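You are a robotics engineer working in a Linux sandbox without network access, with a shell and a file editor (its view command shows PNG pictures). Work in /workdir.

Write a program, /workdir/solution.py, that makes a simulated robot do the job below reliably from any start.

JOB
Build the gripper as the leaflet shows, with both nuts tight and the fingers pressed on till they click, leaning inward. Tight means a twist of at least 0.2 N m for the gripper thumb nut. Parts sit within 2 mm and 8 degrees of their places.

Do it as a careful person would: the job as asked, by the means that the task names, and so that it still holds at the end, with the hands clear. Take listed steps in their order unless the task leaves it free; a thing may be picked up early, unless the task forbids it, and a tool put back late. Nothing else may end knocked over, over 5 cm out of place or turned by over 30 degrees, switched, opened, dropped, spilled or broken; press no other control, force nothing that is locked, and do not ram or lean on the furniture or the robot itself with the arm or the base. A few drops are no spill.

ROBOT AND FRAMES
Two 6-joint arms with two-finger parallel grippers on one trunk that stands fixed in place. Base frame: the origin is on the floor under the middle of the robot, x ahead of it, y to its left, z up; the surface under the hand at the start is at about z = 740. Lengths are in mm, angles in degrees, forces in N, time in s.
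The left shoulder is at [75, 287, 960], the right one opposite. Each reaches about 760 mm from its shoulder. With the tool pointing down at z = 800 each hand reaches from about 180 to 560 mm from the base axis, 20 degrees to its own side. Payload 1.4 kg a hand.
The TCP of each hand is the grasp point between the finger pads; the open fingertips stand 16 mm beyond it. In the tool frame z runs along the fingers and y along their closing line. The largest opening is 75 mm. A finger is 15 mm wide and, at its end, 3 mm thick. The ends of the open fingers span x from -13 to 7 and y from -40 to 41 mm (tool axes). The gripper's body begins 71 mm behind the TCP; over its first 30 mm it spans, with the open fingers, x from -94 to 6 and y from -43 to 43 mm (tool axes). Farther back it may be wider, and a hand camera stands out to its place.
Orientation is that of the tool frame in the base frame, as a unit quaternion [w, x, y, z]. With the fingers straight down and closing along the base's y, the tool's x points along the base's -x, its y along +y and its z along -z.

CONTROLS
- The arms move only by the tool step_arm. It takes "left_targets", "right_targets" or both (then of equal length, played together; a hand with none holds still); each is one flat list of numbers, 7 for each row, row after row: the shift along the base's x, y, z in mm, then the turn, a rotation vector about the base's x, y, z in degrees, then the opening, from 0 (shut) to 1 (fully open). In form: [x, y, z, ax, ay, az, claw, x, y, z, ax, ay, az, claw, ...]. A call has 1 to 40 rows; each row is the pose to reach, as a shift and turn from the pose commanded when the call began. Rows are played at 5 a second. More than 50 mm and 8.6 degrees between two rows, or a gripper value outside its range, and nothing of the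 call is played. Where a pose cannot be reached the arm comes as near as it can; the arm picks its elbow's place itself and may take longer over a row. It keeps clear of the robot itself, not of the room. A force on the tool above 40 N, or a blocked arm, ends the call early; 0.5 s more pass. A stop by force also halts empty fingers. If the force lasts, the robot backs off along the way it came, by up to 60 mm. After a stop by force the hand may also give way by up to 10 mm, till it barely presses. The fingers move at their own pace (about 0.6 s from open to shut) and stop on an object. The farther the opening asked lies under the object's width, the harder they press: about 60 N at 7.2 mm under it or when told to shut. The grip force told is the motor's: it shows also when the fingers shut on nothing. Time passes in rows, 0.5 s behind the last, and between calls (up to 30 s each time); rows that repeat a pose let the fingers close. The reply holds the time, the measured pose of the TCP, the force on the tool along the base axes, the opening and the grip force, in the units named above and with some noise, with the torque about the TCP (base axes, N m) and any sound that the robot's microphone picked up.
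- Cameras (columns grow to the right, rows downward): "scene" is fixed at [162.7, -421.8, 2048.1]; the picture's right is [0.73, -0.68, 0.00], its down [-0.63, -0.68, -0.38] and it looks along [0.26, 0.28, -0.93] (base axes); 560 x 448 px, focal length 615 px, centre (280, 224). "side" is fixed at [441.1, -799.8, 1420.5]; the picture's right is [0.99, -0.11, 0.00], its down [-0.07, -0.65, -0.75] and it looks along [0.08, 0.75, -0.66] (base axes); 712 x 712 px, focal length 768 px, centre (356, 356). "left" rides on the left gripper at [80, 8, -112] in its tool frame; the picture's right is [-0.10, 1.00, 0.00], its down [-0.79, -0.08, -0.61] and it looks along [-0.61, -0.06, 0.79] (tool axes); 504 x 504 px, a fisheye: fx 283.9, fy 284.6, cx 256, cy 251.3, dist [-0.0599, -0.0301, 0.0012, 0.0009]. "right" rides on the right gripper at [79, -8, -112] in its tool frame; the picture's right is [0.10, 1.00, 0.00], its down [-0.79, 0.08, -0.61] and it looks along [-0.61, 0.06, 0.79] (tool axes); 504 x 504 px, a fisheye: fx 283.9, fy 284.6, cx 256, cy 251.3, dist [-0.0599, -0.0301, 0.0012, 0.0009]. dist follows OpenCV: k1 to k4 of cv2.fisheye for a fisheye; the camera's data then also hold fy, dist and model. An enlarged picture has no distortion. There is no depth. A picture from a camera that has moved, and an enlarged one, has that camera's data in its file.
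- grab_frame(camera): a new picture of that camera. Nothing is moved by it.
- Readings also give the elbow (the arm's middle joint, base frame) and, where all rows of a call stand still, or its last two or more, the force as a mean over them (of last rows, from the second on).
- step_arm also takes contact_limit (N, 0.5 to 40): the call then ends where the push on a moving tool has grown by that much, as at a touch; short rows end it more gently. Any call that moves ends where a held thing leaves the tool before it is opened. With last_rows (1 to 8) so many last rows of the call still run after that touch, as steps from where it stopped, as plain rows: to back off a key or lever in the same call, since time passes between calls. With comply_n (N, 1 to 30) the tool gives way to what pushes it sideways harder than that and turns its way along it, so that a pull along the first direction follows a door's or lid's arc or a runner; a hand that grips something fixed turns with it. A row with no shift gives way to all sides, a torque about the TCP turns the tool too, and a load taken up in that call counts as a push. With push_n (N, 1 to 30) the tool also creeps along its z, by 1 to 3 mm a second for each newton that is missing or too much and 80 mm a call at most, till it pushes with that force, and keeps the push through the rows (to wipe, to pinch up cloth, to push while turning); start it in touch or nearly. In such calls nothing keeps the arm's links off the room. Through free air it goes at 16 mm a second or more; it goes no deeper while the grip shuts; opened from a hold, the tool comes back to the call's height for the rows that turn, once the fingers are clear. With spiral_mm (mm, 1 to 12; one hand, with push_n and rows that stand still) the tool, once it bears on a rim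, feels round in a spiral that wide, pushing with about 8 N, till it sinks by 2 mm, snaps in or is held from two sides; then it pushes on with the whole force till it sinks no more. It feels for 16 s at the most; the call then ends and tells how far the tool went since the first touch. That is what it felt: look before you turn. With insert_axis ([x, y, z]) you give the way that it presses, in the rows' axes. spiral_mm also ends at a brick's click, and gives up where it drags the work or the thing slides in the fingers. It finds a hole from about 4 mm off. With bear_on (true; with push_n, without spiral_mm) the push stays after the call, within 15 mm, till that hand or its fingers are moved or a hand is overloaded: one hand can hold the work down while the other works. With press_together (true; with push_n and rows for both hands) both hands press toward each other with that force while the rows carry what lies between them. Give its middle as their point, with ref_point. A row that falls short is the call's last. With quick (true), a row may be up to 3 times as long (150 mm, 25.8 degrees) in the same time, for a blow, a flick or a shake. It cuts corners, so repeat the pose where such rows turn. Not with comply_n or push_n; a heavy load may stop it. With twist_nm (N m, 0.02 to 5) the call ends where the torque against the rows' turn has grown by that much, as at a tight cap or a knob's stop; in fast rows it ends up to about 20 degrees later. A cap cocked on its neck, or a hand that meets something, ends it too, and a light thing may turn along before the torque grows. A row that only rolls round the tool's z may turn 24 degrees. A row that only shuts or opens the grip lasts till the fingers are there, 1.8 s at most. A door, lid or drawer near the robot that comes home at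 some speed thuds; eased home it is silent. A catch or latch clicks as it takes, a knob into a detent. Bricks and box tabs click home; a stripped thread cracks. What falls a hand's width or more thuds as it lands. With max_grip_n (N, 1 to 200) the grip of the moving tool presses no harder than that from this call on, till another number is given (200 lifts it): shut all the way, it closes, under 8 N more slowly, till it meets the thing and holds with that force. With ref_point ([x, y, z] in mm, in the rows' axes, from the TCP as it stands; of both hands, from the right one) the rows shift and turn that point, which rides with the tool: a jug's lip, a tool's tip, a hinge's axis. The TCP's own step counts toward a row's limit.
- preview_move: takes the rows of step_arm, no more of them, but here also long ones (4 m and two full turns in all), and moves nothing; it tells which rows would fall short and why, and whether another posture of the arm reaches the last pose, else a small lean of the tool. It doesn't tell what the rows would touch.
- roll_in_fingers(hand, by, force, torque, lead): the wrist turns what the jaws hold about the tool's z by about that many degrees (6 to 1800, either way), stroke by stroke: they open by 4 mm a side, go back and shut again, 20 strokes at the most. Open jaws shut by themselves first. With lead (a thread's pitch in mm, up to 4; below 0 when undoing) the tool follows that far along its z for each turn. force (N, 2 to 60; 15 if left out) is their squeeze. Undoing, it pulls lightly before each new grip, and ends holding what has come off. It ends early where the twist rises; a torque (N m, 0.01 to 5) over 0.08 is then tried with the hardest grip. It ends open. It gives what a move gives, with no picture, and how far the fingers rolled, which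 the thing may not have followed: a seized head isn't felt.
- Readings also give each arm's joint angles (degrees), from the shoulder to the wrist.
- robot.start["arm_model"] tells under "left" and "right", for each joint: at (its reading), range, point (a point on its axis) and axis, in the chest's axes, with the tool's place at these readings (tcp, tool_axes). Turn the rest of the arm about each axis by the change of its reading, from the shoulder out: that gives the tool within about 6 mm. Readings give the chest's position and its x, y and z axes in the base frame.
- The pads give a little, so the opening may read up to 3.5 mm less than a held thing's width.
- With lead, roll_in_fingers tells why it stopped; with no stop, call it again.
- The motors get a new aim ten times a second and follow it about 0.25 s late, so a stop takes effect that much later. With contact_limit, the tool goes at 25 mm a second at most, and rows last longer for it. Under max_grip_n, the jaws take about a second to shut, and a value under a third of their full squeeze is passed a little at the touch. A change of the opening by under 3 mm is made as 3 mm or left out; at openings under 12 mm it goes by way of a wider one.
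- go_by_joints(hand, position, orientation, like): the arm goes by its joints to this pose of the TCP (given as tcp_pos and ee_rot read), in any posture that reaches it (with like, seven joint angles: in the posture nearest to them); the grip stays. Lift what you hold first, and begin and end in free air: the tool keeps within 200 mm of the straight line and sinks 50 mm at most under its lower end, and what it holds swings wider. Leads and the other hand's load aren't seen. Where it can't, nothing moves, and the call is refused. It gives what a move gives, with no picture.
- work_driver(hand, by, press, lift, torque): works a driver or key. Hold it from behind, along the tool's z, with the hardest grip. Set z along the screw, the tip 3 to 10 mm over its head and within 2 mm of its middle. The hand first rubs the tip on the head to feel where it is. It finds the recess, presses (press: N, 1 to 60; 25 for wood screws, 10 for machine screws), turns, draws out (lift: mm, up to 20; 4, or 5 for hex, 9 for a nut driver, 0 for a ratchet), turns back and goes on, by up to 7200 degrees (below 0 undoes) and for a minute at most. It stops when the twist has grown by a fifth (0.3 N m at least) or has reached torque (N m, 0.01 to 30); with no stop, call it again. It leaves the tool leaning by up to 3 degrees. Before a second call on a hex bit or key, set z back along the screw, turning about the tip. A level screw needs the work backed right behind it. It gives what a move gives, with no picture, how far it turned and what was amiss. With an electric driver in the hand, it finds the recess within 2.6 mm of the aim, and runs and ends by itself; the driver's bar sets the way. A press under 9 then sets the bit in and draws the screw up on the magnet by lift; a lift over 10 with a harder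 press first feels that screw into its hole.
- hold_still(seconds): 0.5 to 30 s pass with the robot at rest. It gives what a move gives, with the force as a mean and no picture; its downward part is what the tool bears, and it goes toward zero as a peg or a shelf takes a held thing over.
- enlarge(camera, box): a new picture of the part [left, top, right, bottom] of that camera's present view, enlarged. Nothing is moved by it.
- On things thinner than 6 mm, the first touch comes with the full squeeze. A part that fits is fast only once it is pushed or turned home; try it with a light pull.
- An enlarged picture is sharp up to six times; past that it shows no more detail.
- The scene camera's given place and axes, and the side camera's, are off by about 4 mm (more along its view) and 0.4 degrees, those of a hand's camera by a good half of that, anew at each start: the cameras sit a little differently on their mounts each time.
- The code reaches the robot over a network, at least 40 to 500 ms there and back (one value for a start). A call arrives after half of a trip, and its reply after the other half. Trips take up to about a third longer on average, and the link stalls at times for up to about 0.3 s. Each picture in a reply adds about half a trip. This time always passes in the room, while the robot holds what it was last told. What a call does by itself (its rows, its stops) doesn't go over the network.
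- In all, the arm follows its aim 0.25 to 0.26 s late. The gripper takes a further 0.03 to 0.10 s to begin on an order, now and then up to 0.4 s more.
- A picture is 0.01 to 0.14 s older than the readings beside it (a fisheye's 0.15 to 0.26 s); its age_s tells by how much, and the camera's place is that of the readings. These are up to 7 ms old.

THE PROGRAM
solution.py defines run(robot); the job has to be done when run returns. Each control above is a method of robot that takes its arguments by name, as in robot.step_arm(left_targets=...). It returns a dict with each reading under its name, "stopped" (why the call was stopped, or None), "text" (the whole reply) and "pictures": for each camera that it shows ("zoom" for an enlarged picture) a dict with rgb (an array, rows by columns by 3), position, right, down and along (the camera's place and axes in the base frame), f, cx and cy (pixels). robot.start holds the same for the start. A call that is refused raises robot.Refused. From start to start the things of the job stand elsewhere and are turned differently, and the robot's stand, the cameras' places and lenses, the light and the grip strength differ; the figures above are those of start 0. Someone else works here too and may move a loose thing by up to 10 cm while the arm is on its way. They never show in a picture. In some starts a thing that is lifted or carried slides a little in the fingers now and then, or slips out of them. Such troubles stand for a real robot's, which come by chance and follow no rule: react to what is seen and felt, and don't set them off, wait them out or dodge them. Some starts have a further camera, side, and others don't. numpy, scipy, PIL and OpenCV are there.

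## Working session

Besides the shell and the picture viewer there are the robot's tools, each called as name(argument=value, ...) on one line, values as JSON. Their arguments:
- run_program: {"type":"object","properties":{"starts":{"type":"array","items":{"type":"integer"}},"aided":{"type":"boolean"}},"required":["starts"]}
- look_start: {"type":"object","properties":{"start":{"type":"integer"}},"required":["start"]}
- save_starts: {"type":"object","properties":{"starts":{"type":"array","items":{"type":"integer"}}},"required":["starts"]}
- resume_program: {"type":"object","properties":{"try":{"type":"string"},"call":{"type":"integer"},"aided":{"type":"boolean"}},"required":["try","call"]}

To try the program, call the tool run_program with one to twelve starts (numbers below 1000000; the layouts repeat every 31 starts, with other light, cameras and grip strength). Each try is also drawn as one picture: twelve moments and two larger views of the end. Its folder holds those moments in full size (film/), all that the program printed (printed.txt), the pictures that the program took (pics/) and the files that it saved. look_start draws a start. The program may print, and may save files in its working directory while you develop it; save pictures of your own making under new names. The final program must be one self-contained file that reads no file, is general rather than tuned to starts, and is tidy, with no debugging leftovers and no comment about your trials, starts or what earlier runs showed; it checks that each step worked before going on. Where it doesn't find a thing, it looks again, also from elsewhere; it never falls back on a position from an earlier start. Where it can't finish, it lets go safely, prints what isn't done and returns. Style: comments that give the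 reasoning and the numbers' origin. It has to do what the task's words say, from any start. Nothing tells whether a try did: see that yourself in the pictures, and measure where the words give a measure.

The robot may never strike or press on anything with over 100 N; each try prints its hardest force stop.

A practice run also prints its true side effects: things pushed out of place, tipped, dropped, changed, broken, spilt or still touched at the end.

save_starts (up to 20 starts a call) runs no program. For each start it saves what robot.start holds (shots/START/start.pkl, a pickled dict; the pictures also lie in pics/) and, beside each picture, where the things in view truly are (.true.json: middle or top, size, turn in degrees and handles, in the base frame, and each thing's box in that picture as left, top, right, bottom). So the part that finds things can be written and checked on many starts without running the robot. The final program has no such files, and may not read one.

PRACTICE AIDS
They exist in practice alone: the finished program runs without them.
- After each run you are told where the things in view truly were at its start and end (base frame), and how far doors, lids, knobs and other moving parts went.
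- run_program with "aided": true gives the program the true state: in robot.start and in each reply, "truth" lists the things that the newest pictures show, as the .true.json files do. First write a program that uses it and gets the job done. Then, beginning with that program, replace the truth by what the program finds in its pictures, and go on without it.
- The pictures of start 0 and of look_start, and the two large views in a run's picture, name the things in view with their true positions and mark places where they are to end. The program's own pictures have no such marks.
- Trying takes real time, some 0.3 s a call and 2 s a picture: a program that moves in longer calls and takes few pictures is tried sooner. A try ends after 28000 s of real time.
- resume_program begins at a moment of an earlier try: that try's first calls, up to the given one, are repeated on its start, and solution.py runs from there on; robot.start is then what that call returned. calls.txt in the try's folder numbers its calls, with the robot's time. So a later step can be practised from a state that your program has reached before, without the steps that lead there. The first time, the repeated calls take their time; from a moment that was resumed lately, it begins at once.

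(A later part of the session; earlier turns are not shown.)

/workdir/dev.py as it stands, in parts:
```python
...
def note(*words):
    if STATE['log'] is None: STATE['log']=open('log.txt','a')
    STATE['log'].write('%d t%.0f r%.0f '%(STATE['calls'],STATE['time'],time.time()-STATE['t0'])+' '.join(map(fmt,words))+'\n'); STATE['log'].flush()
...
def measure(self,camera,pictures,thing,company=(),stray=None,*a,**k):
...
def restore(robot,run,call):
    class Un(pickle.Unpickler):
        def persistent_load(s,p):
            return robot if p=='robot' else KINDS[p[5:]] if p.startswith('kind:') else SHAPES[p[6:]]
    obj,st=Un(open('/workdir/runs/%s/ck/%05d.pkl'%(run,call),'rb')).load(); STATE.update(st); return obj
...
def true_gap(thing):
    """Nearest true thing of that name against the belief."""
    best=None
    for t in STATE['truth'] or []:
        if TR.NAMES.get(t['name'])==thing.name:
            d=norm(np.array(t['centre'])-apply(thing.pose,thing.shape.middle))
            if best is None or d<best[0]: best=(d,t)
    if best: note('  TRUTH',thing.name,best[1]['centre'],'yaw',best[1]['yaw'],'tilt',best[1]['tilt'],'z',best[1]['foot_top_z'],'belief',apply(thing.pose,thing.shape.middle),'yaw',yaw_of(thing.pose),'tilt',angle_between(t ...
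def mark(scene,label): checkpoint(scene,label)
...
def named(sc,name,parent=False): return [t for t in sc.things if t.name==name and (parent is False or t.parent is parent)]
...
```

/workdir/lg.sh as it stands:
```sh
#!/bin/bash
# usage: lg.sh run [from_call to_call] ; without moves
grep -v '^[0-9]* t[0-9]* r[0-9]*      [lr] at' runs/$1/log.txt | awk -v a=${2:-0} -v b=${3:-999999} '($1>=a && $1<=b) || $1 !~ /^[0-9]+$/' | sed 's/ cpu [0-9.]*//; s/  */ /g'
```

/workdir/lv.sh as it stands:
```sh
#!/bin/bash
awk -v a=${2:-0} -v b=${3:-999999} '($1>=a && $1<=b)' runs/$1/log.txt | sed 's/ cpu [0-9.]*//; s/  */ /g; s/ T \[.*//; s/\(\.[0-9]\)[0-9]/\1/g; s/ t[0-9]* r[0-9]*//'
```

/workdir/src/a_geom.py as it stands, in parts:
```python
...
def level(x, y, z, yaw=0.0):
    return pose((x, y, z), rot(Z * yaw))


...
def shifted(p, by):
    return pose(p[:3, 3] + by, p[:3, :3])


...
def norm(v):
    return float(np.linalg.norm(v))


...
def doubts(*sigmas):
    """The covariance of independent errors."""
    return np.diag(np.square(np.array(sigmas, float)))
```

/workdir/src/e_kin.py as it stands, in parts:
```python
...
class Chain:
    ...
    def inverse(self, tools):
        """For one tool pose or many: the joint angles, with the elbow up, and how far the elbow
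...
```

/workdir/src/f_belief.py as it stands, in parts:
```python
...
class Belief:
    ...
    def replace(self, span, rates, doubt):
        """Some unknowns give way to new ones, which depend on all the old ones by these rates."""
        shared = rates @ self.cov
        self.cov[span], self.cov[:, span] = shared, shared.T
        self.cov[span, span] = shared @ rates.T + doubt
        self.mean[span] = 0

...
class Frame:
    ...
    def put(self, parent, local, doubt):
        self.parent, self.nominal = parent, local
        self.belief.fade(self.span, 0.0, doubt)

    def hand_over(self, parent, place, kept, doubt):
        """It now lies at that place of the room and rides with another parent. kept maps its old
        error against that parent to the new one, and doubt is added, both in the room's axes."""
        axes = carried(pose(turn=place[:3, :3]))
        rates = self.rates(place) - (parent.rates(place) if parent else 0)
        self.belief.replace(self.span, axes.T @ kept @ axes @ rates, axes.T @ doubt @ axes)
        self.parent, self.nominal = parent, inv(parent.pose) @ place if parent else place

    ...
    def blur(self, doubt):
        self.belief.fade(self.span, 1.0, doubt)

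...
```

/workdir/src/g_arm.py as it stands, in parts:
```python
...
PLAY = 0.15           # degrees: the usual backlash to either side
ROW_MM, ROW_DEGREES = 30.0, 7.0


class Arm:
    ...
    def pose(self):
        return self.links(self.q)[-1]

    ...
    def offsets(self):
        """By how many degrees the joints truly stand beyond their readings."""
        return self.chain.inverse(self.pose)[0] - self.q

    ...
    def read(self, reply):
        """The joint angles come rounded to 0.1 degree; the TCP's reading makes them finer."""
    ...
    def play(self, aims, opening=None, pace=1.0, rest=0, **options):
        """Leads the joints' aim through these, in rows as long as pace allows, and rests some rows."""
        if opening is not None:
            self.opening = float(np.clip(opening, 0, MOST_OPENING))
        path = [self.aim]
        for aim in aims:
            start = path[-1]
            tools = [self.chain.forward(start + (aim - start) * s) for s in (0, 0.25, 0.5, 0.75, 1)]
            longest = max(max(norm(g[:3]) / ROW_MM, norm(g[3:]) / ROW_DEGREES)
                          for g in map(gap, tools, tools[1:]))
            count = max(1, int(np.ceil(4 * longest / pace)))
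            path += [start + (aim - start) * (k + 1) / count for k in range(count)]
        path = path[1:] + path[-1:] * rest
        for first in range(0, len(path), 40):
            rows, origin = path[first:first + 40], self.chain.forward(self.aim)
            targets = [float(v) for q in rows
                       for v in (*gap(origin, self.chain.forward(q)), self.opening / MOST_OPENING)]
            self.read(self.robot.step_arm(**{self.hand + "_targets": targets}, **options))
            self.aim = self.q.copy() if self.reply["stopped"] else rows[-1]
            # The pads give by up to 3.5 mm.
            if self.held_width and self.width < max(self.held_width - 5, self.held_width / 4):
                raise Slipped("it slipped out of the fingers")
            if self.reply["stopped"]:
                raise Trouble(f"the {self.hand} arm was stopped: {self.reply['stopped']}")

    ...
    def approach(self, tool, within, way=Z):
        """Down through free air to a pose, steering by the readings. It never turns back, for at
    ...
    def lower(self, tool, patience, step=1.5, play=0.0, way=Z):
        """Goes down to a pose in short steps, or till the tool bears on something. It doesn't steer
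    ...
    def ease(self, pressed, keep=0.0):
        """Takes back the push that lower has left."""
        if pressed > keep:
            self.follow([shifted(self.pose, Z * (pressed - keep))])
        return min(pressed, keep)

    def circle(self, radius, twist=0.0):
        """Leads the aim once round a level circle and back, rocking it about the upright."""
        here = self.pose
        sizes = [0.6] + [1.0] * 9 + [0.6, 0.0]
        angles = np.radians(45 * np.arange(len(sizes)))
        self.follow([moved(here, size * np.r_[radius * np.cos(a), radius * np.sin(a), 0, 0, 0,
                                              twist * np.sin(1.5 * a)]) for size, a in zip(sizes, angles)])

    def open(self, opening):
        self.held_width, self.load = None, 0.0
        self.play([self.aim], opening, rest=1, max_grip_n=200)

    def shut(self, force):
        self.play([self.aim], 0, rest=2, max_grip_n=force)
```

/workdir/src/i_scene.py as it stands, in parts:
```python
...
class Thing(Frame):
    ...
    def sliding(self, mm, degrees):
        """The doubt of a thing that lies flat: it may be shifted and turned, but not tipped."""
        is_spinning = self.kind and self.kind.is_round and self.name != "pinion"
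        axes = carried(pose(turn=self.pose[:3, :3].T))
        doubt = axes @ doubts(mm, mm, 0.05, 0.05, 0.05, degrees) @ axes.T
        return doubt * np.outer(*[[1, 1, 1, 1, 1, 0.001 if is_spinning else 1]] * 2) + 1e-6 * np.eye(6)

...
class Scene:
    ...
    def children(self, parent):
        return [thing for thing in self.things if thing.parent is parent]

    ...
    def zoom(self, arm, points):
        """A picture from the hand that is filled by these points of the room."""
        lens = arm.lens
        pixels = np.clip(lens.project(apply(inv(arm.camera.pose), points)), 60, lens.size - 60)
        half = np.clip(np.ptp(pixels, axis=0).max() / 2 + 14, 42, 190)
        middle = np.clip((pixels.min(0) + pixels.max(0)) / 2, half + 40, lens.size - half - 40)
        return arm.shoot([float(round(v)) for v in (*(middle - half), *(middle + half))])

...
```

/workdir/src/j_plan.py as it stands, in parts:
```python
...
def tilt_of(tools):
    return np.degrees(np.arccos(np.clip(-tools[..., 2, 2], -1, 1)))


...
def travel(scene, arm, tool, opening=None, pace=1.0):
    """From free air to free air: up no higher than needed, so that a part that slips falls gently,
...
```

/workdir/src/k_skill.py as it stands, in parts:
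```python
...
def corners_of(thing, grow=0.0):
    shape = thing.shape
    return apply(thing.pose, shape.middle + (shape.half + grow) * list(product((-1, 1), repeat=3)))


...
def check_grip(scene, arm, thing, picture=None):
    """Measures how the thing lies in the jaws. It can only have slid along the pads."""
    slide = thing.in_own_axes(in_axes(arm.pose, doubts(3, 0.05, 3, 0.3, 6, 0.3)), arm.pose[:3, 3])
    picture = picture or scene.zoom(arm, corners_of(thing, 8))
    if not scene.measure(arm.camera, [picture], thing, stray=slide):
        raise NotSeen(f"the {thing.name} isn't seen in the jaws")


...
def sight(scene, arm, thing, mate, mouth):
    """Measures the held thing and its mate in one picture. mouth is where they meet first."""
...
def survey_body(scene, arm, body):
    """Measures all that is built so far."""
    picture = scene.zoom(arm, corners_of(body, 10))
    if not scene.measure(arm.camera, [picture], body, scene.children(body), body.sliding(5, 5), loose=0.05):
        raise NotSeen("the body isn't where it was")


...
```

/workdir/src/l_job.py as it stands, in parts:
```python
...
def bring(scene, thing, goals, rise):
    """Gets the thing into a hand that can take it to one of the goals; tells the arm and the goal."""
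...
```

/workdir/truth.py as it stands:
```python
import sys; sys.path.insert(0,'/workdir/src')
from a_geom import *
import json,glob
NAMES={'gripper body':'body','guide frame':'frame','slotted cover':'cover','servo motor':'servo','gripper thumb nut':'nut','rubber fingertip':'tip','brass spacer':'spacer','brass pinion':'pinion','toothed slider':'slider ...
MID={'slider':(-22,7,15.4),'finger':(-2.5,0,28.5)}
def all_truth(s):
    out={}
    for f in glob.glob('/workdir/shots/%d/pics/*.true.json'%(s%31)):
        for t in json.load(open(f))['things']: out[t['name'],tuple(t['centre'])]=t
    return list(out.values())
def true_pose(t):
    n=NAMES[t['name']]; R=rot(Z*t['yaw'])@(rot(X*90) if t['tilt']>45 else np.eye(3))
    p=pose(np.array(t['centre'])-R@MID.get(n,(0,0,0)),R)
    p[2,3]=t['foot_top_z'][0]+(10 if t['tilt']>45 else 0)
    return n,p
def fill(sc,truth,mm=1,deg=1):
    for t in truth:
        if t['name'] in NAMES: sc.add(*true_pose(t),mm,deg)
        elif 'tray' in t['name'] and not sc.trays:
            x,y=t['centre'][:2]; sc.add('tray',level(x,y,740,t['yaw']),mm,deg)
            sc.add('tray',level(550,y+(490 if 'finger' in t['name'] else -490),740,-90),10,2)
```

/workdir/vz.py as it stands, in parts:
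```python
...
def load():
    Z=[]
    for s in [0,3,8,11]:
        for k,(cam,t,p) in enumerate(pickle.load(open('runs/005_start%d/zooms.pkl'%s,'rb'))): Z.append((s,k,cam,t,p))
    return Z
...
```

View /workdir/pics/leaflet.png

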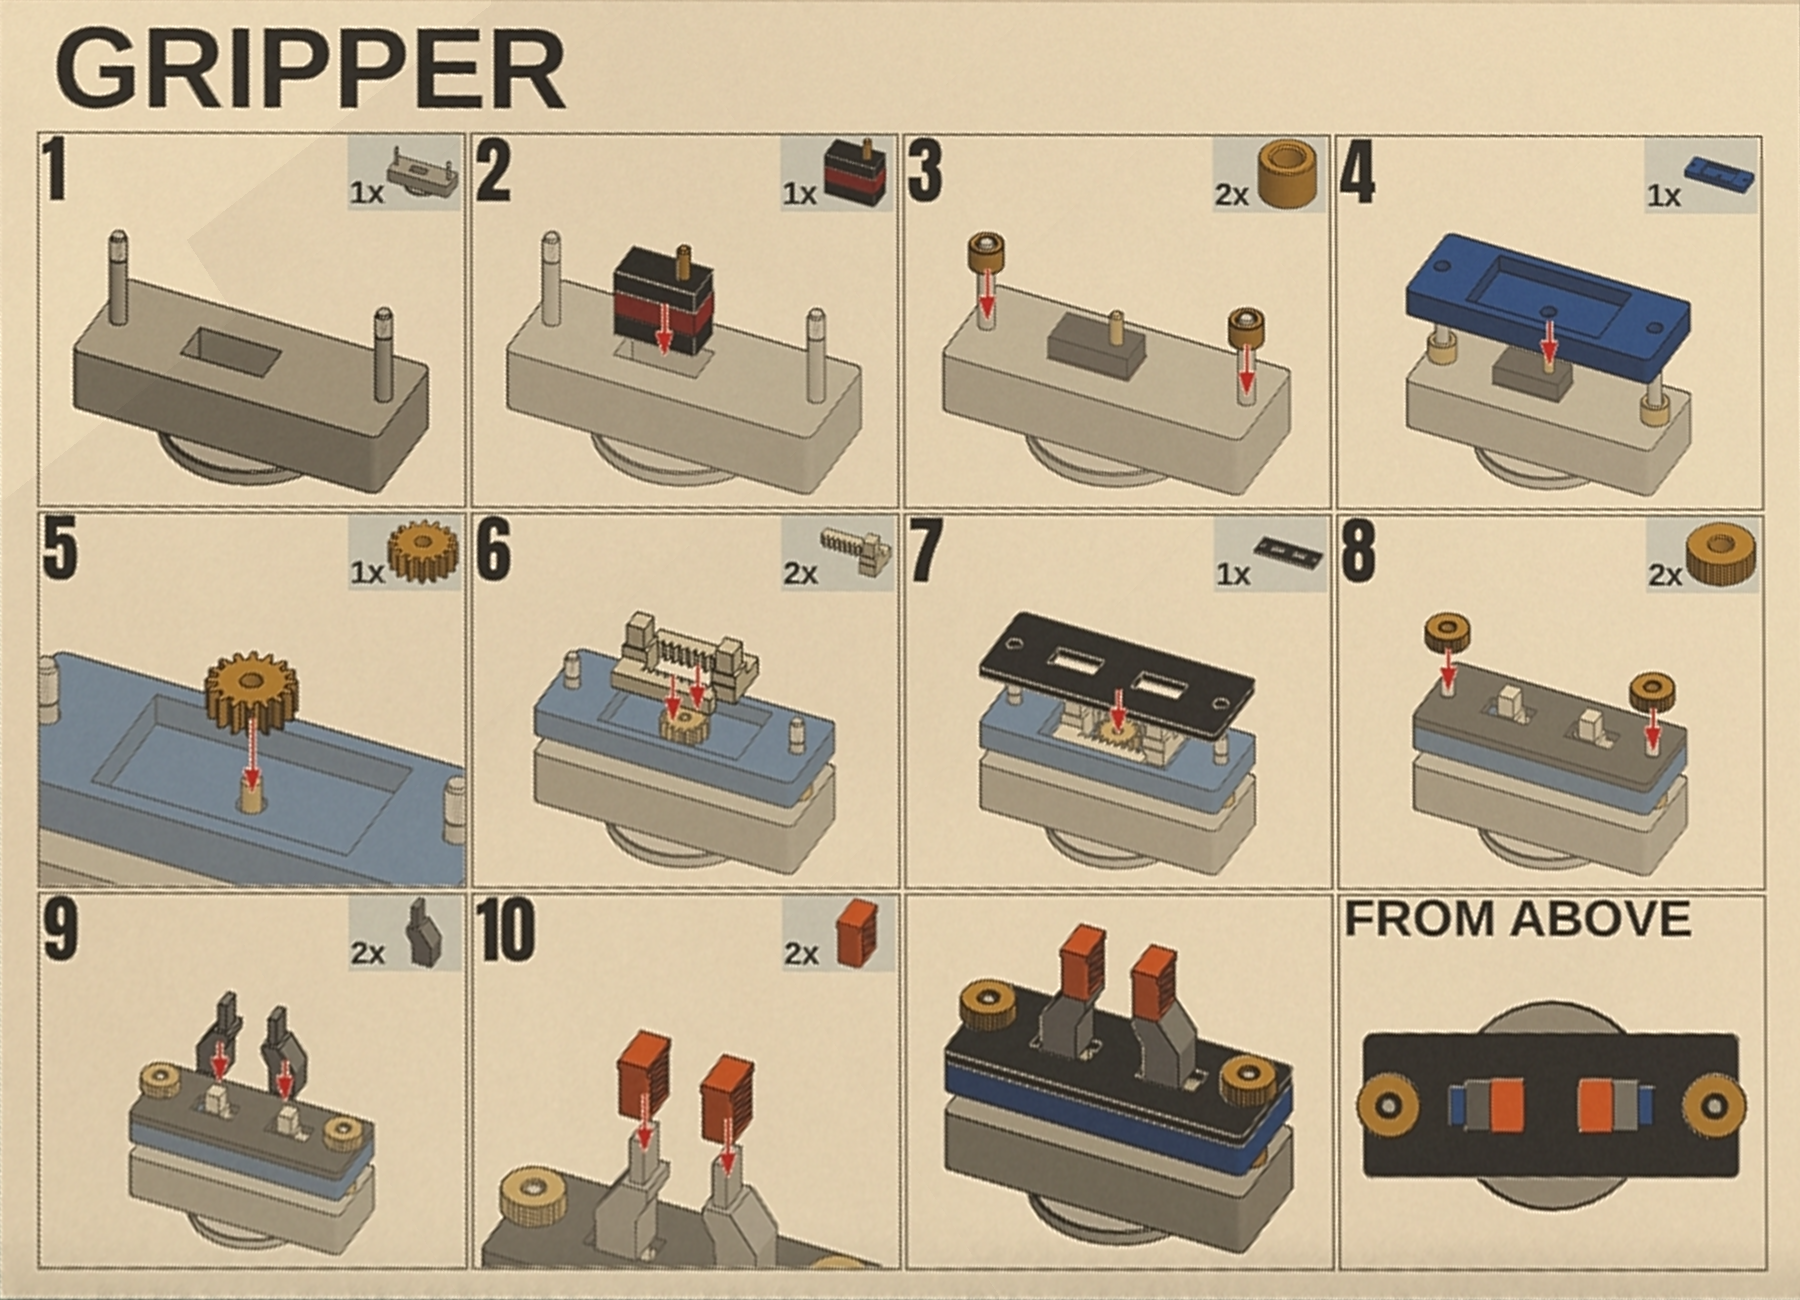

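```bash
cd /workdir; ./lg.sh 016_start0 | tail -40; echo ------; ./lg.sh 017_start0 | tail -40; cat runs/016_start0/solution.py | tail -22
```

```text
780 t845 r1 PLAN nut right cost 0.03 width 25.30 goal 8 tilt 0.00 0.07
783 t858 r7 m114 nut +0 q 0.66 n 96 d [-0.28 -1.79 -0.05 -0.03 -0.05 -0.01] sd [0.21 0.19 0.42]
789 t862 r10 m115 nut +0 q 0.63 n 95 d [-0.52 0.11 -0.32 0.02 0.10 -0.01] sd [0.19 0.17 0.35]
797 t871 r16 m116 nut +0 held q 0.58 n 69 d [-0.08 0.04 0.20 -0.26 0.15 0.00] sd [0.18 0.16 0.34]
799 t877 r21 m117 body +8 q 0.65 n 238 d [-0.45 1.31 0.94 0.23 0.11 -0.01] sd [0.21 0.19 0.28]
800 t877 r22 m118 nut +0 held q 0.59 n 70 d [0.00 -0.09 0.15 -0.02 -0.17 0.00] sd [0.08 0.19 0.29]
810 t886 r30 m119 nut +0 held q 0.58 n 69 d [0.00 -0.02 0.01 0.02 0.08 0.00] sd [0.07 0.17 0.25]
810 t886 r30 m120 body +8 q 0.53 n 235 d [0.04 -0.42 -0.31 -0.00 0.03 0.11] sd [0.13 0.13 0.18]
810 t886 r30 seen [-0.26 1.44 21.92]
810 t886 r30 TRUTH nut [416.0, -4.0, 844.0] yaw 59.00 tilt 1 z [837.0, 851.0] belief [414.95 -4.70 843.32] yaw 90.16 tilt 0.30
810 t886 r30 TRUTH body [351.0, -6.0, 784.0] yaw 0.00 tilt 0 z [740.0, 828.0] belief [349.22 -6.46 784.04] yaw 0.24 tilt 0.06
818 t895 r37 PUSH 2 {} moved [1.03 0.95 -8.63 0.40 -0.38 0.02] F [4.0, 5.3, 1.1] None ["right joints allow a turn about the tool's z of: [170.0, -70.0]"]
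819 t895 r38 m121 nut +0 held q 0.60 n 70 d [0.01 -0.05 0.08 0.04 -0.14 -0.00] sd [0.06 0.16 0.23]
819 t895 r38 m122 body +8 q 0.54 n 211 d [0.74 0.02 0.04 0.05 -0.08 -0.01] sd [0.13 0.13 0.16]
819 t895 r38 seen [0.42 0.24 7.43]
819 t895 r38 TRUTH nut [417.0, -6.0, 829.0] yaw 59.00 tilt 0 z [822.0, 836.0] belief [415.69 -5.87 828.84] yaw 90.61 tilt 0.15
819 t895 r38 TRUTH body [351.0, -6.0, 784.0] yaw 0.00 tilt 0 z [740.0, 828.0] belief [349.32 -6.42 784.04] yaw 0.25 tilt 0.06
820 t912 r73 PUSH 5 {'spiral_mm': 4} moved [0.09 0.90 -3.04 0.36 -0.02 0.14] F [-5.0, -2.7, 6.6] None ["right joints allow a turn about the tool's z of: [170.0, -70.0]", 'the right tool went since the first touch: [0.2, 0.1, -1.8]']
821 t912 r74 m123 nut +0 held q 0.62 n 64 d [0.01 -0.02 0.33 -0.05 -0.10 -0.00] sd [0.05 0.14 0.21]
821 t912 r74 m124 body +8 q 0.53 n 214 d [0.32 -0.32 -0.90 -0.07 0.02 -0.04] sd [0.11 0.12 0.14]
821 t912 r74 seen [0.41 0.43 5.14]
821 t912 r74 TRUTH nut [417.0, -6.0, 829.0] yaw 59.00 tilt 0 z [822.0, 836.0] belief [415.82 -5.70 826.53] yaw 90.80 tilt 0.13
821 t912 r74 TRUTH body [351.0, -6.0, 784.0] yaw 0.00 tilt 0 z [740.0, 828.0] belief [349.45 -6.45 784.03] yaw 0.28 tilt 0.06
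823 t919 r87 m125 nut +0 held q 0.62 n 68 d [0.03 -0.01 0.23 -0.14 -0.15 0.00] sd [0.09 0.11 0.20]
823 t919 r87 m126 body +8 q 0.52 n 222 d [2.31 -0.89 -0.72 0.09 -0.32 0.20] sd [0.13 0.15 0.20]
823 t919 r87 seen [0.44 0.03 4.56]
823 t919 r87 TRUTH nut [417.0, -5.0, 829.0] yaw -90.00 tilt 0 z [822.0, 836.0] belief [416.39 -6.22 825.99] yaw -58.01 tilt 1.39
823 t919 r87 TRUTH body [351.0, -6.0, 784.0] yaw 0.00 tilt 0 z [740.0, 828.0] belief [349.84 -6.70 784.02] yaw 0.33 tilt 0.09
824 t920 r89 pulled [-0.09 0.07 4.79]
825 t921 r91 pulled [-0.07 0.08 5.06]
826 t922 r93 pulled [-0.37 -0.14 5.59]
827 t922 r94 m127 nut +0 held q 0.62 n 69 d [0.00 0.00 0.19 -0.09 -0.08 0.00] sd [0.08 0.11 0.19]
827 t922 r94 m128 body +8 q 0.51 n 231 d [0.07 -0.23 0.29 0.01 -0.09 0.04] sd [0.12 0.12 0.16]
827 t922 r94 seen [0.36 0.03 5.40]
827 t922 r94 TRUTH nut [417.0, -5.0, 829.0] yaw -90.00 tilt 0 z [822.0, 836.0] belief [416.23 -6.23 826.85] yaw -58.05 tilt 1.42
827 t922 r94 TRUTH body [351.0, -6.0, 784.0] yaw 0.00 tilt 0 z [740.0, 828.0] belief [349.78 -6.71 784.02] yaw 0.32 tilt 0.11
827 t922 r94 END
------
815 t947 r132 ROLL [2.61 -3.62 -10.12 0.75 0.62 -16.88] 7.20 the arm has no room for the strokes ['fingers rolled: 3.0', 'strokes: 3', 'stopped: the arm has no room for the strokes']
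816 t947 r133 m125 body +9 q 0.67 n 234 d [0.68 -0.47 0.13 -0.03 0.05 0.00] sd [0.21 0.19 0.26]
817 t947 r135 m126 nut +0 NONE d [0.00 0.00 0.00 0.00 0.00 0.00] sd [0.39 0.41 3.02]
817 t947 r135 the nut isn't where it was
817 t947 r135 seen [0.22 0.31 8.89] tool [0.49 0.36 16.93] 1.55
817 t947 r135 TRUTH nut [440.0, -11.0, 747.0] yaw 62.00 tilt 0 z [740.0, 754.0] belief [415.76 -5.95 830.27] yaw 90.01 tilt 0.65
817 t947 r135 TRUTH body [351.0, -6.0, 784.0] yaw 0.00 tilt 0 z [740.0, 828.0] belief [349.60 -6.58 784.05] yaw 0.34 tilt 0.04
818 t980 r194 STOP the arm has no room for the strokes
818 t980 r194 ROLL [-0.12 -0.11 0.33 0.90 0.19 0.09] 7.20 the arm has no room for the strokes ['fingers rolled: 3.0', 'strokes: 3', 'stopped: the arm has no room for the strokes']
819 t980 r196 m127 body +9 q 0.66 n 239 d [0.24 -0.07 0.07 0.02 0.08 -0.01] sd [0.18 0.17 0.22]
820 t980 r197 m128 nut +0 NONE d [0.00 0.00 0.00 0.00 0.00 0.00] sd [0.39 0.40 3.62]
820 t980 r197 the nut isn't where it was
820 t980 r197 seen [0.22 0.31 8.89] tool [0.28 -0.01 17.25] 2.23
820 t980 r197 TRUTH nut [440.0, -11.0, 747.0] yaw 62.00 tilt 0 z [740.0, 754.0] belief [415.79 -5.96 830.26] yaw 90.02 tilt 0.65
820 t980 r197 TRUTH body [351.0, -6.0, 784.0] yaw 0.00 tilt 0 z [740.0, 828.0] belief [349.61 -6.61 784.05] yaw 0.35 tilt 0.02
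821 t1003 r240 STOP the arm has no room for the strokes
821 t1003 r240 ROLL [-0.64 1.56 -0.50 1.24 0.12 0.26] 7.00 the arm has no room for the strokes ['fingers rolled: 3.0', 'strokes: 3', 'stopped: the arm has no room for the strokes']
822 t1003 r241 m129 body +9 q 0.63 n 234 d [0.25 -0.08 -0.00 -0.00 0.07 -0.02] sd [0.18 0.17 0.22]
823 t1003 r243 m130 nut +0 NONE d [0.00 0.00 0.00 0.00 0.00 0.00] sd [0.40 0.41 4.13]
823 t1003 r243 the nut isn't where it was
823 t1003 r243 seen [0.23 0.31 8.89] tool [-0.17 1.37 16.93] 3.26
823 t1003 r243 TRUTH nut [440.0, -11.0, 747.0] yaw 62.00 tilt 0 z [740.0, 754.0] belief [415.82 -5.99 830.24] yaw 90.03 tilt 0.64
823 t1003 r243 TRUTH body [351.0, -6.0, 784.0] yaw 0.00 tilt 0 z [740.0, 828.0] belief [349.63 -6.64 784.05] yaw 0.36 tilt 0.02
824 t1033 r296 STOP the arm has no room for the strokes
824 t1033 r296 ROLL [-0.74 -1.18 0.32 0.41 0.83 -0.65] 7.20 the arm has no room for the strokes ['fingers rolled: 3.0', 'strokes: 3', 'stopped: the arm has no room for the strokes']
825 t1033 r297 m131 body +9 q 0.61 n 238 d [-0.17 0.01 0.06 -0.00 0.10 -0.02] sd [0.19 0.17 0.20]
826 t1033 r299 m132 nut +0 NONE d [0.00 0.00 0.00 0.00 0.00 0.00] sd [0.41 0.42 4.59]
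826 t1033 r299 the nut isn't where it was
826 t1033 r299 seen [0.23 0.31 8.89] tool [-0.15 -0.16 17.33] 3.74
826 t1033 r299 TRUTH nut [440.0, -11.0, 747.0] yaw 62.00 tilt 0 z [740.0, 754.0] belief [415.82 -5.99 830.23] yaw 90.03 tilt 0.64
826 t1033 r299 TRUTH body [351.0, -6.0, 784.0] yaw 0.00 tilt 0 z [740.0, 828.0] belief [349.63 -6.65 784.05] yaw 0.36 tilt 0.01
827 t1057 r344 STOP the arm has no room for the strokes
827 t1057 r344 ROLL [0.23 0.74 0.21 0.72 0.01 0.32] 7.20 the arm has no room for the strokes ['fingers rolled: 3.0', 'strokes: 3', 'stopped: the arm has no room for the strokes']
828 t1057 r345 m133 body +9 q 0.63 n 237 d [0.36 -0.04 0.07 0.01 0.01 -0.04] sd [0.18 0.16 0.20]
829 t1057 r347 m134 nut +0 NONE d [0.00 0.00 0.00 0.00 0.00 0.00] sd [0.42 0.43 5.01]
829 t1057 r347 the nut isn't where it was
829 t1057 r347 seen [0.23 0.31 8.89] tool [0.02 0.22 17.34] 4.24
829 t1057 r347 TRUTH nut [440.0, -11.0, 747.0] yaw 62.00 tilt 0 z [740.0, 754.0] belief [415.84 -6.01 830.23] yaw 90.03 tilt 0.64
829 t1057 r347 TRUTH body [351.0, -6.0, 784.0] yaw 0.00 tilt 0 z [740.0, 828.0] belief [349.64 -6.67 784.05] yaw 0.36 tilt 0.01
829 t1057 r347 END
    best=None
    for a in alikes:
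        t=seat()@a@inv(nut.local); t2=turned(t,-Z*150,seat()[:3,3])
        c=max(arm.strain(t),arm.strain(t2),arm.strain(turned(t,-Z*75,seat()[:3,3])))
        c=c+abs(arm.chain.inverse(turned(t,-Z*75,seat()[:3,3]))[0][5])/100
        if best is None or c<best[0]: best=(c,a)
    a=best[1]
    def tool(h): return shifted(seat()@a@inv(nut.local),Z*h)
    def see():
        sight(sc,arm,nut,body,seat()[:3,3]+Z*14); note('seen',gap(seat(),nut.pose)[:3]); true_gap(nut); true_gap(body)
    travel(sc,arm,tool(40)); survey_body(sc,arm,body); check_grip(sc,arm,nut)
    arm.approach(tool(21),0.6); see()
    arm.approach(tool(18),0.5)
    push(arm,2); see()
    push(arm,5,spiral_mm=4); see()
    def turn(by,n,**k):
        s=arm.pose; c=nut.pose[:3,3]
        arm.follow([turned(s,Z*by*(i+1)/n,c) for i in range(n)],**k)
    turn(-150,24,push_n=3); arm.aim=arm.q.copy(); see()
    for k in range(3):
        arm.glide(shifted(arm.pose,Z*5)); note('pulled',gap(seat(),nut.pose)[:3])
    see()
```

```bash
cd /workdir; python - <<'P'
import json,glob
d=json.load(open('shots/0/pics/000_scene.true.json'))
print(d.keys())
for t in d['things']: print(t)
P
```

```text
dict_keys(['time_s', 'things'])
{'name': 'gripper body', 'centre': [520.0, -96.0, 784.0], 'size': [152.0, 84.0, 88.0], 'yaw': -83.0, 'tilt': 0, 'foot_top_z': [740.0, 828.0], 'box': [274, 210, 333, 273]}
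{'name': 'servo motor', 'centre': [548.0, 89.0, 770.0], 'size': [40.0, 20.0, 52.0], 'yaw': -91.0, 'tilt': 0, 'foot_top_z': [744.0, 796.0], 'box': [243, 168, 260, 188]}
{'name': 'guide frame', 'centre': [622.0, 153.0, 752.0], 'size': [152.0, 58.0, 17.0], 'yaw': -91.0, 'tilt': 0, 'foot_top_z': [744.0, 761.0], 'box': [228, 116, 287, 174]}
{'name': 'brass pinion', 'centre': [530.0, 170.0, 749.0], 'size': [27.0, 27.0, 10.0], 'yaw': 75.0, 'tilt': 0, 'foot_top_z': [744.0, 754.0], 'box': [218, 158, 229, 170]}
{'name': 'slotted cover', 'centre': [622.0, -345.0, 755.0], 'size': [152.0, 58.0, 6.0], 'yaw': -90.0, 'tilt': 0, 'foot_top_z': [752.0, 758.0], 'box': [377, 258, 446, 324]}
{'name': 'brass spacer', 'centre': [551.0, 234.0, 750.0], 'size': [16.0, 16.0, 12.0], 'yaw': -91.0, 'tilt': 0, 'foot_top_z': [744.0, 756.0], 'box': [209, 137, 216, 145]}
{'name': 'toothed slider', 'centre': [484.0, 177.0, 759.0], 'size': [58.0, 30.0, 31.0], 'yaw': -91.0, 'tilt': 0, 'foot_top_z': [744.0, 775.0], 'box': [201, 161, 220, 187]}
{'name': 'rubber fingertip', 'centre': [474.0, -381.0, 757.0], 'size': [13.0, 21.0, 26.0], 'yaw': -96.0, 'tilt': 0, 'foot_top_z': [744.0, 770.0], 'box': [370, 343, 383, 356]}
{'name': 'brass spacer', 'centre': [483.0, 236.0, 750.0], 'size': [16.0, 16.0, 12.0], 'yaw': -91.0, 'tilt': 0, 'foot_top_z': [744.0, 756.0], 'box': [187, 153, 194, 162]}
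{'name': 'toothed slider', 'centre': [482.0, 89.0, 759.0], 'size': [58.0, 30.0, 31.0], 'yaw': -91.0, 'tilt': 0, 'foot_top_z': [744.0, 775.0], 'box': [225, 186, 242, 201]}
{'name': 'rubber fingertip', 'centre': [542.0, -350.0, 757.0], 'size': [13.0, 21.0, 26.0], 'yaw': 145.0, 'tilt': 0, 'foot_top_z': [744.0, 770.0], 'box': [383, 310, 393, 323]}
{'name': 'gripper thumb nut', 'centre': [519.0, -390.0, 751.0], 'size': [26.0, 26.0, 14.0], 'yaw': 5.0, 'tilt': 0, 'foot_top_z': [744.0, 758.0], 'box': [388, 332, 401, 345]}
{'name': 'gripper finger', 'centre': [545.0, -277.0, 772.0], 'size': [23.0, 20.0, 57.0], 'yaw': -90.0, 'tilt': 0, 'foot_top_z': [744.0, 801.0], 'box': [359, 281, 372, 300]}
{'name': 'gripper thumb nut', 'centre': [531.0, -434.0, 751.0], 'size': [26.0, 26.0, 14.0], 'yaw': 12.0, 'tilt': 0, 'foot_top_z': [744.0, 758.0], 'box': [407, 343, 420, 356]}
{'name': 'gripper finger', 'centre': [480.0, -266.0, 754.0], 'size': [23.0, 20.0, 57.0], 'yaw': 22.0, 'tilt': 90, 'foot_top_z': [744.0, 764.0], 'box': [326, 297, 351, 318]}
{'name': 'gripper drive tray', 'centre': [555.0, 154.0, 746.0], 'size': [240.0, 250.0, 12.0], 'yaw': -91.0, 'tilt': 0, 'foot_top_z': [740.0, 752.0], 'box': [168, 101, 307, 219]}
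```

```bash
cd /workdir; ./lv.sh 017_start0 797 816 | cut -c1-220; tail -25 runs/017_start0/calls.txt | cut -c1-250
```

```text
797 r at [514.5 -389.8 760.7] moved [-1.8 0.5 -1.0 0.1 0.1 0.1] aim+ [0.0 0.0 0.0] lead [1.6 1.1 0.8] w 25.0 F [-4.9 0.5 0.6]
798 r at [509.1 -389.4 777.5] moved [-5.3 0.4 16.8 0.2 1.7 0.0] aim+ [-0.1 0.3 30.0] lead [5.6 1.9 13.6] w 25.0 F [-6.0 1.0 -2.6]
799 m116 nut +0 held q 0.6 n 69 d [-0.2 -0.1 -0.2 0.0 0.2 0.0] sd [0.2 0.1 0.3]
800 r at [415.5 -12.1 863.7] moved [-95.1 377.7 84.3 0.3 -0.8 54.3] aim+ [-103.3 388.5 81.7] lead [0.5 1.8 6.9] w 25.0 F [4.3 4.4 -0.4]
801 m117 body +8 q 0.6 n 238 d [-0.4 1.2 0.6 0.2 0.0 0.0] sd [0.2 0.1 0.2]
802 m118 nut +0 held q 0.5 n 69 d [0.0 -0.0 0.0 -0.0 -0.0 0.0] sd [0.0 0.2 0.3]
803 r at [416.8 -9.9 860.4] moved [0.4 2.3 -4.1 0.4 -0.4 0.0] aim+ [-0.7 2.1 -6.6] lead [-0.2 2.0 3.8] w 25.0 F [9.8 8.5 0.8]
804 r at [416.6 -10.1 854.8] moved [-0.2 -0.1 -5.6 0.0 0.0 0.0] aim+ [-1.0 0.6 -4.6] lead [-1.0 3.1 5.2] w 25.0 F [6.8 5.1 1.2]
805 r at [415.6 -9.6 852.4] moved [-0.9 0.5 -2.3 -0.0 0.0 0.1] aim+ [-0.8 0.7 -1.8] lead [-0.8 3.2 5.7] w 25.0 F [6.7 4.5 -0.3]
806 r at [415.4 -9.8 852.3] moved [-0.1 -0.1 -0.0 -0.0 0.0 0.0] aim+ [-0.2 0.4 0.0] lead [-1.0 3.7 5.8] w 25.0 F [5.3 4.2 -0.1]
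807 r at [415.1 -9.0 850.0] moved [-0.3 0.7 -2.3 0.1 -0.2 0.1] aim+ [-0.1 0.5 0.0] lead [-0.8 3.5 7.8] w 25.0 F [6.2 3.9 -0.2]
808 m119 nut +0 held q 0.5 n 69 d [-0.0 0.0 -0.0 0.0 -0.0 0.0] sd [0.0 0.1 0.2]
808 m120 body +8 q 0.5 n 226 d [0.3 0.1 0.1 -0.0 -0.0 0.1] sd [0.1 0.1 0.1]
808 seen [-0.8 -1.0 19.2]
808 TRUTH nut [416.0, -7.0, 841.0] yaw 58.0 tilt 0 z [834.0, 848.0] belief [414.4 -7.0 840.6] yaw 89.9 tilt 0.6
808 TRUTH body [351.0, -6.0, 784.0] yaw 0.0 tilt 0 z [740.0, 828.0] belief [349.2 -6.4 784.0] yaw 0.2 tilt 0.0
809 r at [415.0 -8.8 849.8] moved [0.5 0.9 -0.8 0.3 -0.2 -0.1] aim+ [0.4 0.5 -0.9] lead [-0.5 3.7 7.1] w 25.0 F [5.1 4.7 0.4]
810 PUSH 2 {} moved [0.6 1.2 -10.3 0.4 -0.4 0.0] F [2.4, 1.0, 0.2] None ["right joints allow a turn about the tool's z of: [170.0, -70.0]"]
811 m121 nut +0 held q 0.5 n 69 d [-0.0 -0.0 0.1 0.6 -0.0 0.0] sd [0.1 0.2 0.3]
811 m122 body +8 q 0.5 n 220 d [-0.1 0.0 -0.1 -0.0 0.0 0.0] sd [0.1 0.1 0.1]
811 seen [0.2 0.3 8.8]
811 TRUTH nut [417.0, -6.0, 831.0] yaw 58.0 tilt 1 z [823.0, 838.0] belief [415.4 -5.8 830.2] yaw 89.9 tilt 0.6
811 TRUTH body [351.0, -6.0, 784.0] yaw 0.0 tilt 0 z [740.0, 828.0] belief [349.2 -6.4 784.0] yaw 0.3 tilt 0.0
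812 STOP the grip shut on nothing
812 ROLL [-0.3 6.8 1.9 -0.3 0.5 -154.2] 7.2 the grip shut on nothing ['fingers rolled: 150.0', 'strokes: 2', 'stopped: the grip shut on nothing']
813 m123 body +9 q 0.6 n 258 d [1.5 -0.2 0.4 0.1 -0.0 0.1] sd [0.2 0.2 0.2]
814 m124 nut +0 NONE d [0.0 0.0 0.0 0.0 0.0 0.0] sd [0.3 0.4 2.2]
814 the nut isn't where it was
814 seen [0.2 0.3 8.8] tool [-1.5 4.1 27.2] 0.7
814 TRUTH nut [440.0, -11.0, 747.0] yaw 62.0 tilt 0 z [740.0, 754.0] belief [415.7 -5.9 830.2] yaw 90.0 tilt 0.6
814 TRUTH body [351.0, -6.0, 784.0] yaw 0.0 tilt 0 z [740.0, 828.0] belief [349.5 -6.5 784.0] yaw 0.3 tilt 0.0
815 STOP the arm has no room for the strokes
815 ROLL [2.6 -3.6 -10.1 0.7 0.6 -16.8] 7.2 the arm has no room for the strokes ['fingers rolled: 3.0', 'strokes: 3', 'stopped: the arm has no room for the strokes']
816 m125 body +9 q 0.6 n 234 d [0.6 -0.4 0.1 -0.0 0.0 0.0] sd [0.2 0.1 0.2]
805 882.5 s step_arm
806 883.4 s step_arm
807 884.3 s step_arm
808 884.5 s enlarge
809 885.6 s step_arm
810 887.3 s step_arm
811 887.5 s enlarge
812 908.0 s roll_in_fingers
813 908.2 s enlarge
814 908.6 s enlarge
815 947.0 s roll_in_fingers
816 947.2 s enlarge
817 947.5 s enlarge
818 979.7 s roll_in_fingers
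819 979.9 s enlarge
820 980.3 s enlarge
821 1003.1 s roll_in_fingers
822 1003.3 s enlarge
823 1003.7 s enlarge
824 1033.4 s roll_in_fingers
825 1033.5 s enlarge
826 1033.9 s enlarge
827 1056.7 s roll_in_fingers
828 1056.8 s enlarge
829 1057.2 s enlarge
```

View /workdir/runs/017_start0/film.png

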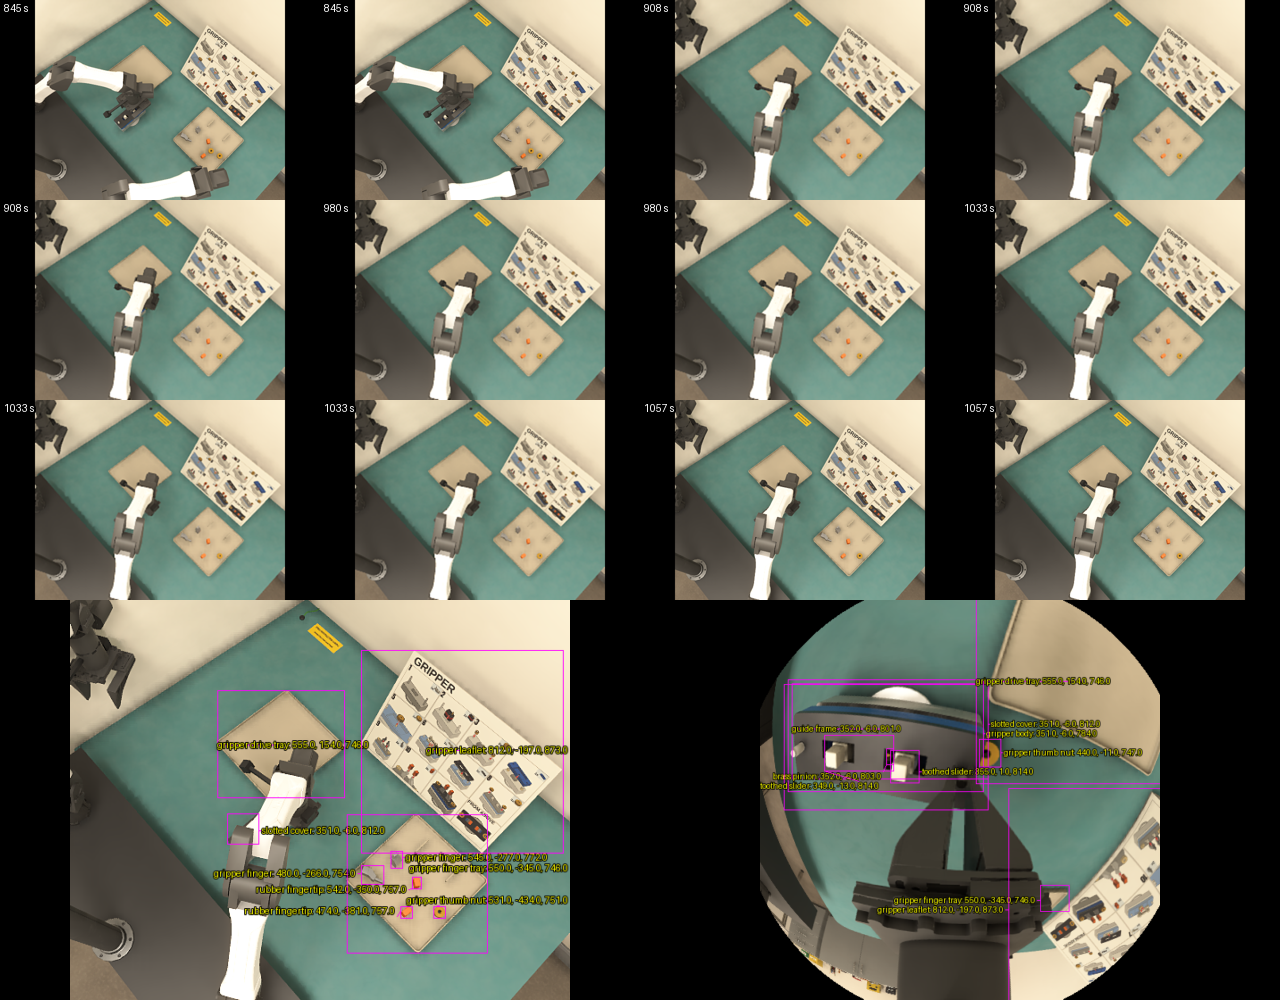

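```bash
cd /workdir; python - <<'P'
import re
s=open('src/g_arm.py').read()
s=s.replace('''ROW_MM, ROW_DEGREES = 30.0, 7.0
''','''ROW_MM, ROW_DEGREES, ROW_ROLL = 30.0, 7.0, 20.0      # well within what a row may take
''')
s=s.replace('''            longest = max(max(norm(g[:3]) / ROW_MM, norm(g[3:]) / ROW_DEGREES)
''','''            degrees = ROW_DEGREES if np.any((aim - start)[:5]) else ROW_ROLL
            longest = max(max(norm(g[:3]) / ROW_MM, norm(g[3:]) / degrees)
''')
s=s.replace('''    def open(self, opening):''','''    def roll(self, reading, **options):
        """Turns the last joint alone. The others stick meanwhile, so the tool's axis stays put."""
        self.play([np.r_[self.aim[:5], reading]], **options)

    def open(self, opening):''')
open('src/g_arm.py','w').write(s)
P
cat > solution.py <<'P'
import sys; sys.path.insert(0,'/workdir')
from dev import *
@guarded
def run(robot):
    sc=restore(robot,'013_start0',780)
    body=named(sc,'body')[0]
    nut=named(sc,'nut')[0]; arm=sc.arms[1]
    seat=lambda: body.pose@level(66,0,74.6)
    alikes=list(nut.kind.alike)
    arm,goal=bring(sc,nut,[seat()@a for a in alikes],14)
    lo,hi=arm.chain.limits[5]; note('limits',arm.chain.limits,'axis',arm.chain.axes[5],'tool z',arm.chain.tool[:3,2])
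    sign=np.sign(arm.chain.axes[5]@arm.chain.tool[:3,2])   # + reading = clockwise from above
    first,last=(lo+12,hi-12) if sign>0 else (hi-12,lo+12)
    a=min(alikes,key=lambda a: abs(arm.chain.inverse(seat()@a@inv(nut.local))[0][5]-arm.offsets[5]-first-8*sign))
    def tool(h): return shifted(seat()@a@inv(nut.local),Z*h)
    def see():
        sight(sc,arm,nut,body,seat()[:3,3]+Z*14); note('seen',gap(seat(),nut.pose)[:3]); true_gap(nut); true_gap(body)
    travel(sc,arm,tool(40)); survey_body(sc,arm,body); check_grip(sc,arm,nut)
    arm.approach(tool(25),1); see()
    arm.approach(tool(18),0.5); see()
    arm.approach(tool(16),0.35)
    for r in (1.5,2.5,3.5,4.5,5.5):
        pressed=arm.lower(tool(3),6); h=nut.pose[2,3]-seat()[2,3]; note('lowered',pressed,gap(seat(),nut.pose)[:3])
        if h<8.4: break
        arm.circle(r); arm.ease(pressed,2)
    else: return
    nut.blur(doubts(0.3,0.3,1,1,1,0.01)); see()
    def state(w): note(w,'q',arm.q[5],'lead',arm.aim[5]-arm.q[5],'Tz',arm.reply[arm.hand+'_wrist_torque'][2],'w',arm.width,'tool',gap(seat(),arm.pose)[:3],'tilt',tilt_of(arm.pose))
    arm.roll(last,pace=0.5); state('turned'); see()
    arm.ease(pressed)
    nut.hand_over(body,nut.pose,np.zeros((6,6)),doubts(0.2,0.2,1,0.3,0.3,0.01))
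    arm.open(37); state('open'); mark(sc,'first stroke')
    for k in range(14):
        arm.roll(first); state('back')
        nut.blur(doubts(0.05,0.05,1,0.1,0.1,0.01))
        pic=sc.zoom(arm,corners_of(nut,25))
        sc.measure(arm.camera,[pic],body,sc.children(body)[:0]+[t for t in sc.children(body) if t is not nut],body.sliding(2,2),loose=0.1); sc.measure(arm.camera,[pic],nut)
        note('NUT',gap(seat(),nut.pose)[:3]); true_gap(nut); true_gap(body)
        off=gap(arm.pose,seat())[:2]
        if norm(off)>3.5: note('too far off'); break
        arm.shut(15); state('shut')
        arm.roll(last); state('turned')
        arm.open(37)
P
```

```text
(no output)
```

resume_program(try="013_start0", call=780, aided=true)

```text
start 0: the program ran to its end; ended at 913 s after 61 calls; force stops 0; side effects: gr nut0 is still touched; picture: runs/018_start0/film.png
truly, at the start (base frame, mm): gripper body middle [520.0, -96.0, 784.0], turned -83.0 degrees; servo motor middle [548.0, 89.0, 770.0], turned -91.0 degrees; guide frame middle [622.0, 153.0, 752.0], turned -91.0 degrees; brass pinion middle [530.0, 170.0, 749.0], turned 75.0 degrees; slotted cover middle [622.0, -345.0, 755.0], turned -90.0 degrees; brass spacer middle [551.0, 234.0, 750.0], turned -91.0 degrees; toothed slider middle [484.0, 177.0, 759.0], turned -91.0 degrees; rubber fingertip middle [474.0, -381.0, 757.0], turned -96.0 degrees; brass spacer middle [483.0, 236.0, 750.0], turned -91.0 degrees; toothed slider middle [482.0, 89.0, 759.0], turned -91.0 degrees; rubber fingertip middle [542.0, -350.0, 757.0], turned 145.0 degrees; gripper thumb nut middle [519.0, -390.0, 751.0], turned 5.0 degrees; gripper finger middle [545.0, -277.0, 772.0], turned -90.0 degrees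; gripper thumb nut middle [531.0, -434.0, 751.0], turned 12.0 degrees; gripper finger middle [480.0, -266.0, 754.0], turned 22.0 degrees; gripper drive tray middle [555.0, 154.0, 746.0], turned -91.0 degrees
truly, at the end (base frame, mm): gripper body middle [351.0, -6.0, 784.0], turned 0.0 degrees; guide frame middle [351.0, -6.0, 801.0], turned 180.0 degrees; slotted cover middle [351.0, -6.0, 812.0], turned 0.0 degrees; brass spacer middle [417.0, -6.0, 786.0], turned -136.0 degrees; toothed slider middle [354.0, 1.0, 814.0], turned -1.0 degrees; rubber fingertip middle [474.0, -381.0, 757.0], turned -96.0 degrees; toothed slider middle [347.0, -13.0, 814.0], turned -180.0 degrees; rubber fingertip middle [542.0, -350.0, 757.0], turned 145.0 degrees; gripper thumb nut middle [417.0, -6.0, 829.0], turned 120.0 degrees; gripper finger middle [545.0, -277.0, 772.0], turned -90.0 degrees; gripper thumb nut middle [531.0, -434.0, 751.0], turned 12.0 degrees; gripper finger middle [480.0, -266.0, 754.0], turned 22.0 degrees; gripper drive tray middle [555.0, 154.0, 746.0], turned -91.0 degrees; gripper finger tray middle [550.0, -345.0, 746.0], turned -90.0 degrees; gripper leaflet middle [812.0, -197.0, 873.0], turned -89.0 degrees
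^^^^^^^^^^^^
  File "/workdir/src/g_arm.py", line 149, in play
    self.read(self.robot.step_arm(**{self.hand + "_targets": targets}, **options))
              ~~~~~~~~~~~~~~~~~~~^^^^^^^^^^^^^^^^^^^^^^^^^^^^^^^^^^^^^^^^^^^^^^^^
  File "/workdir/dev.py", line 25, in call
    r=f(**k); STATE['calls']+=1; STATE['time']=r.get('time_s',STATE['time'])
           ~~~~~~~~~~~~^^
Refused: row 1 steps farther than a row can; nothing moved

calls 840 real 65 cpu 3
```

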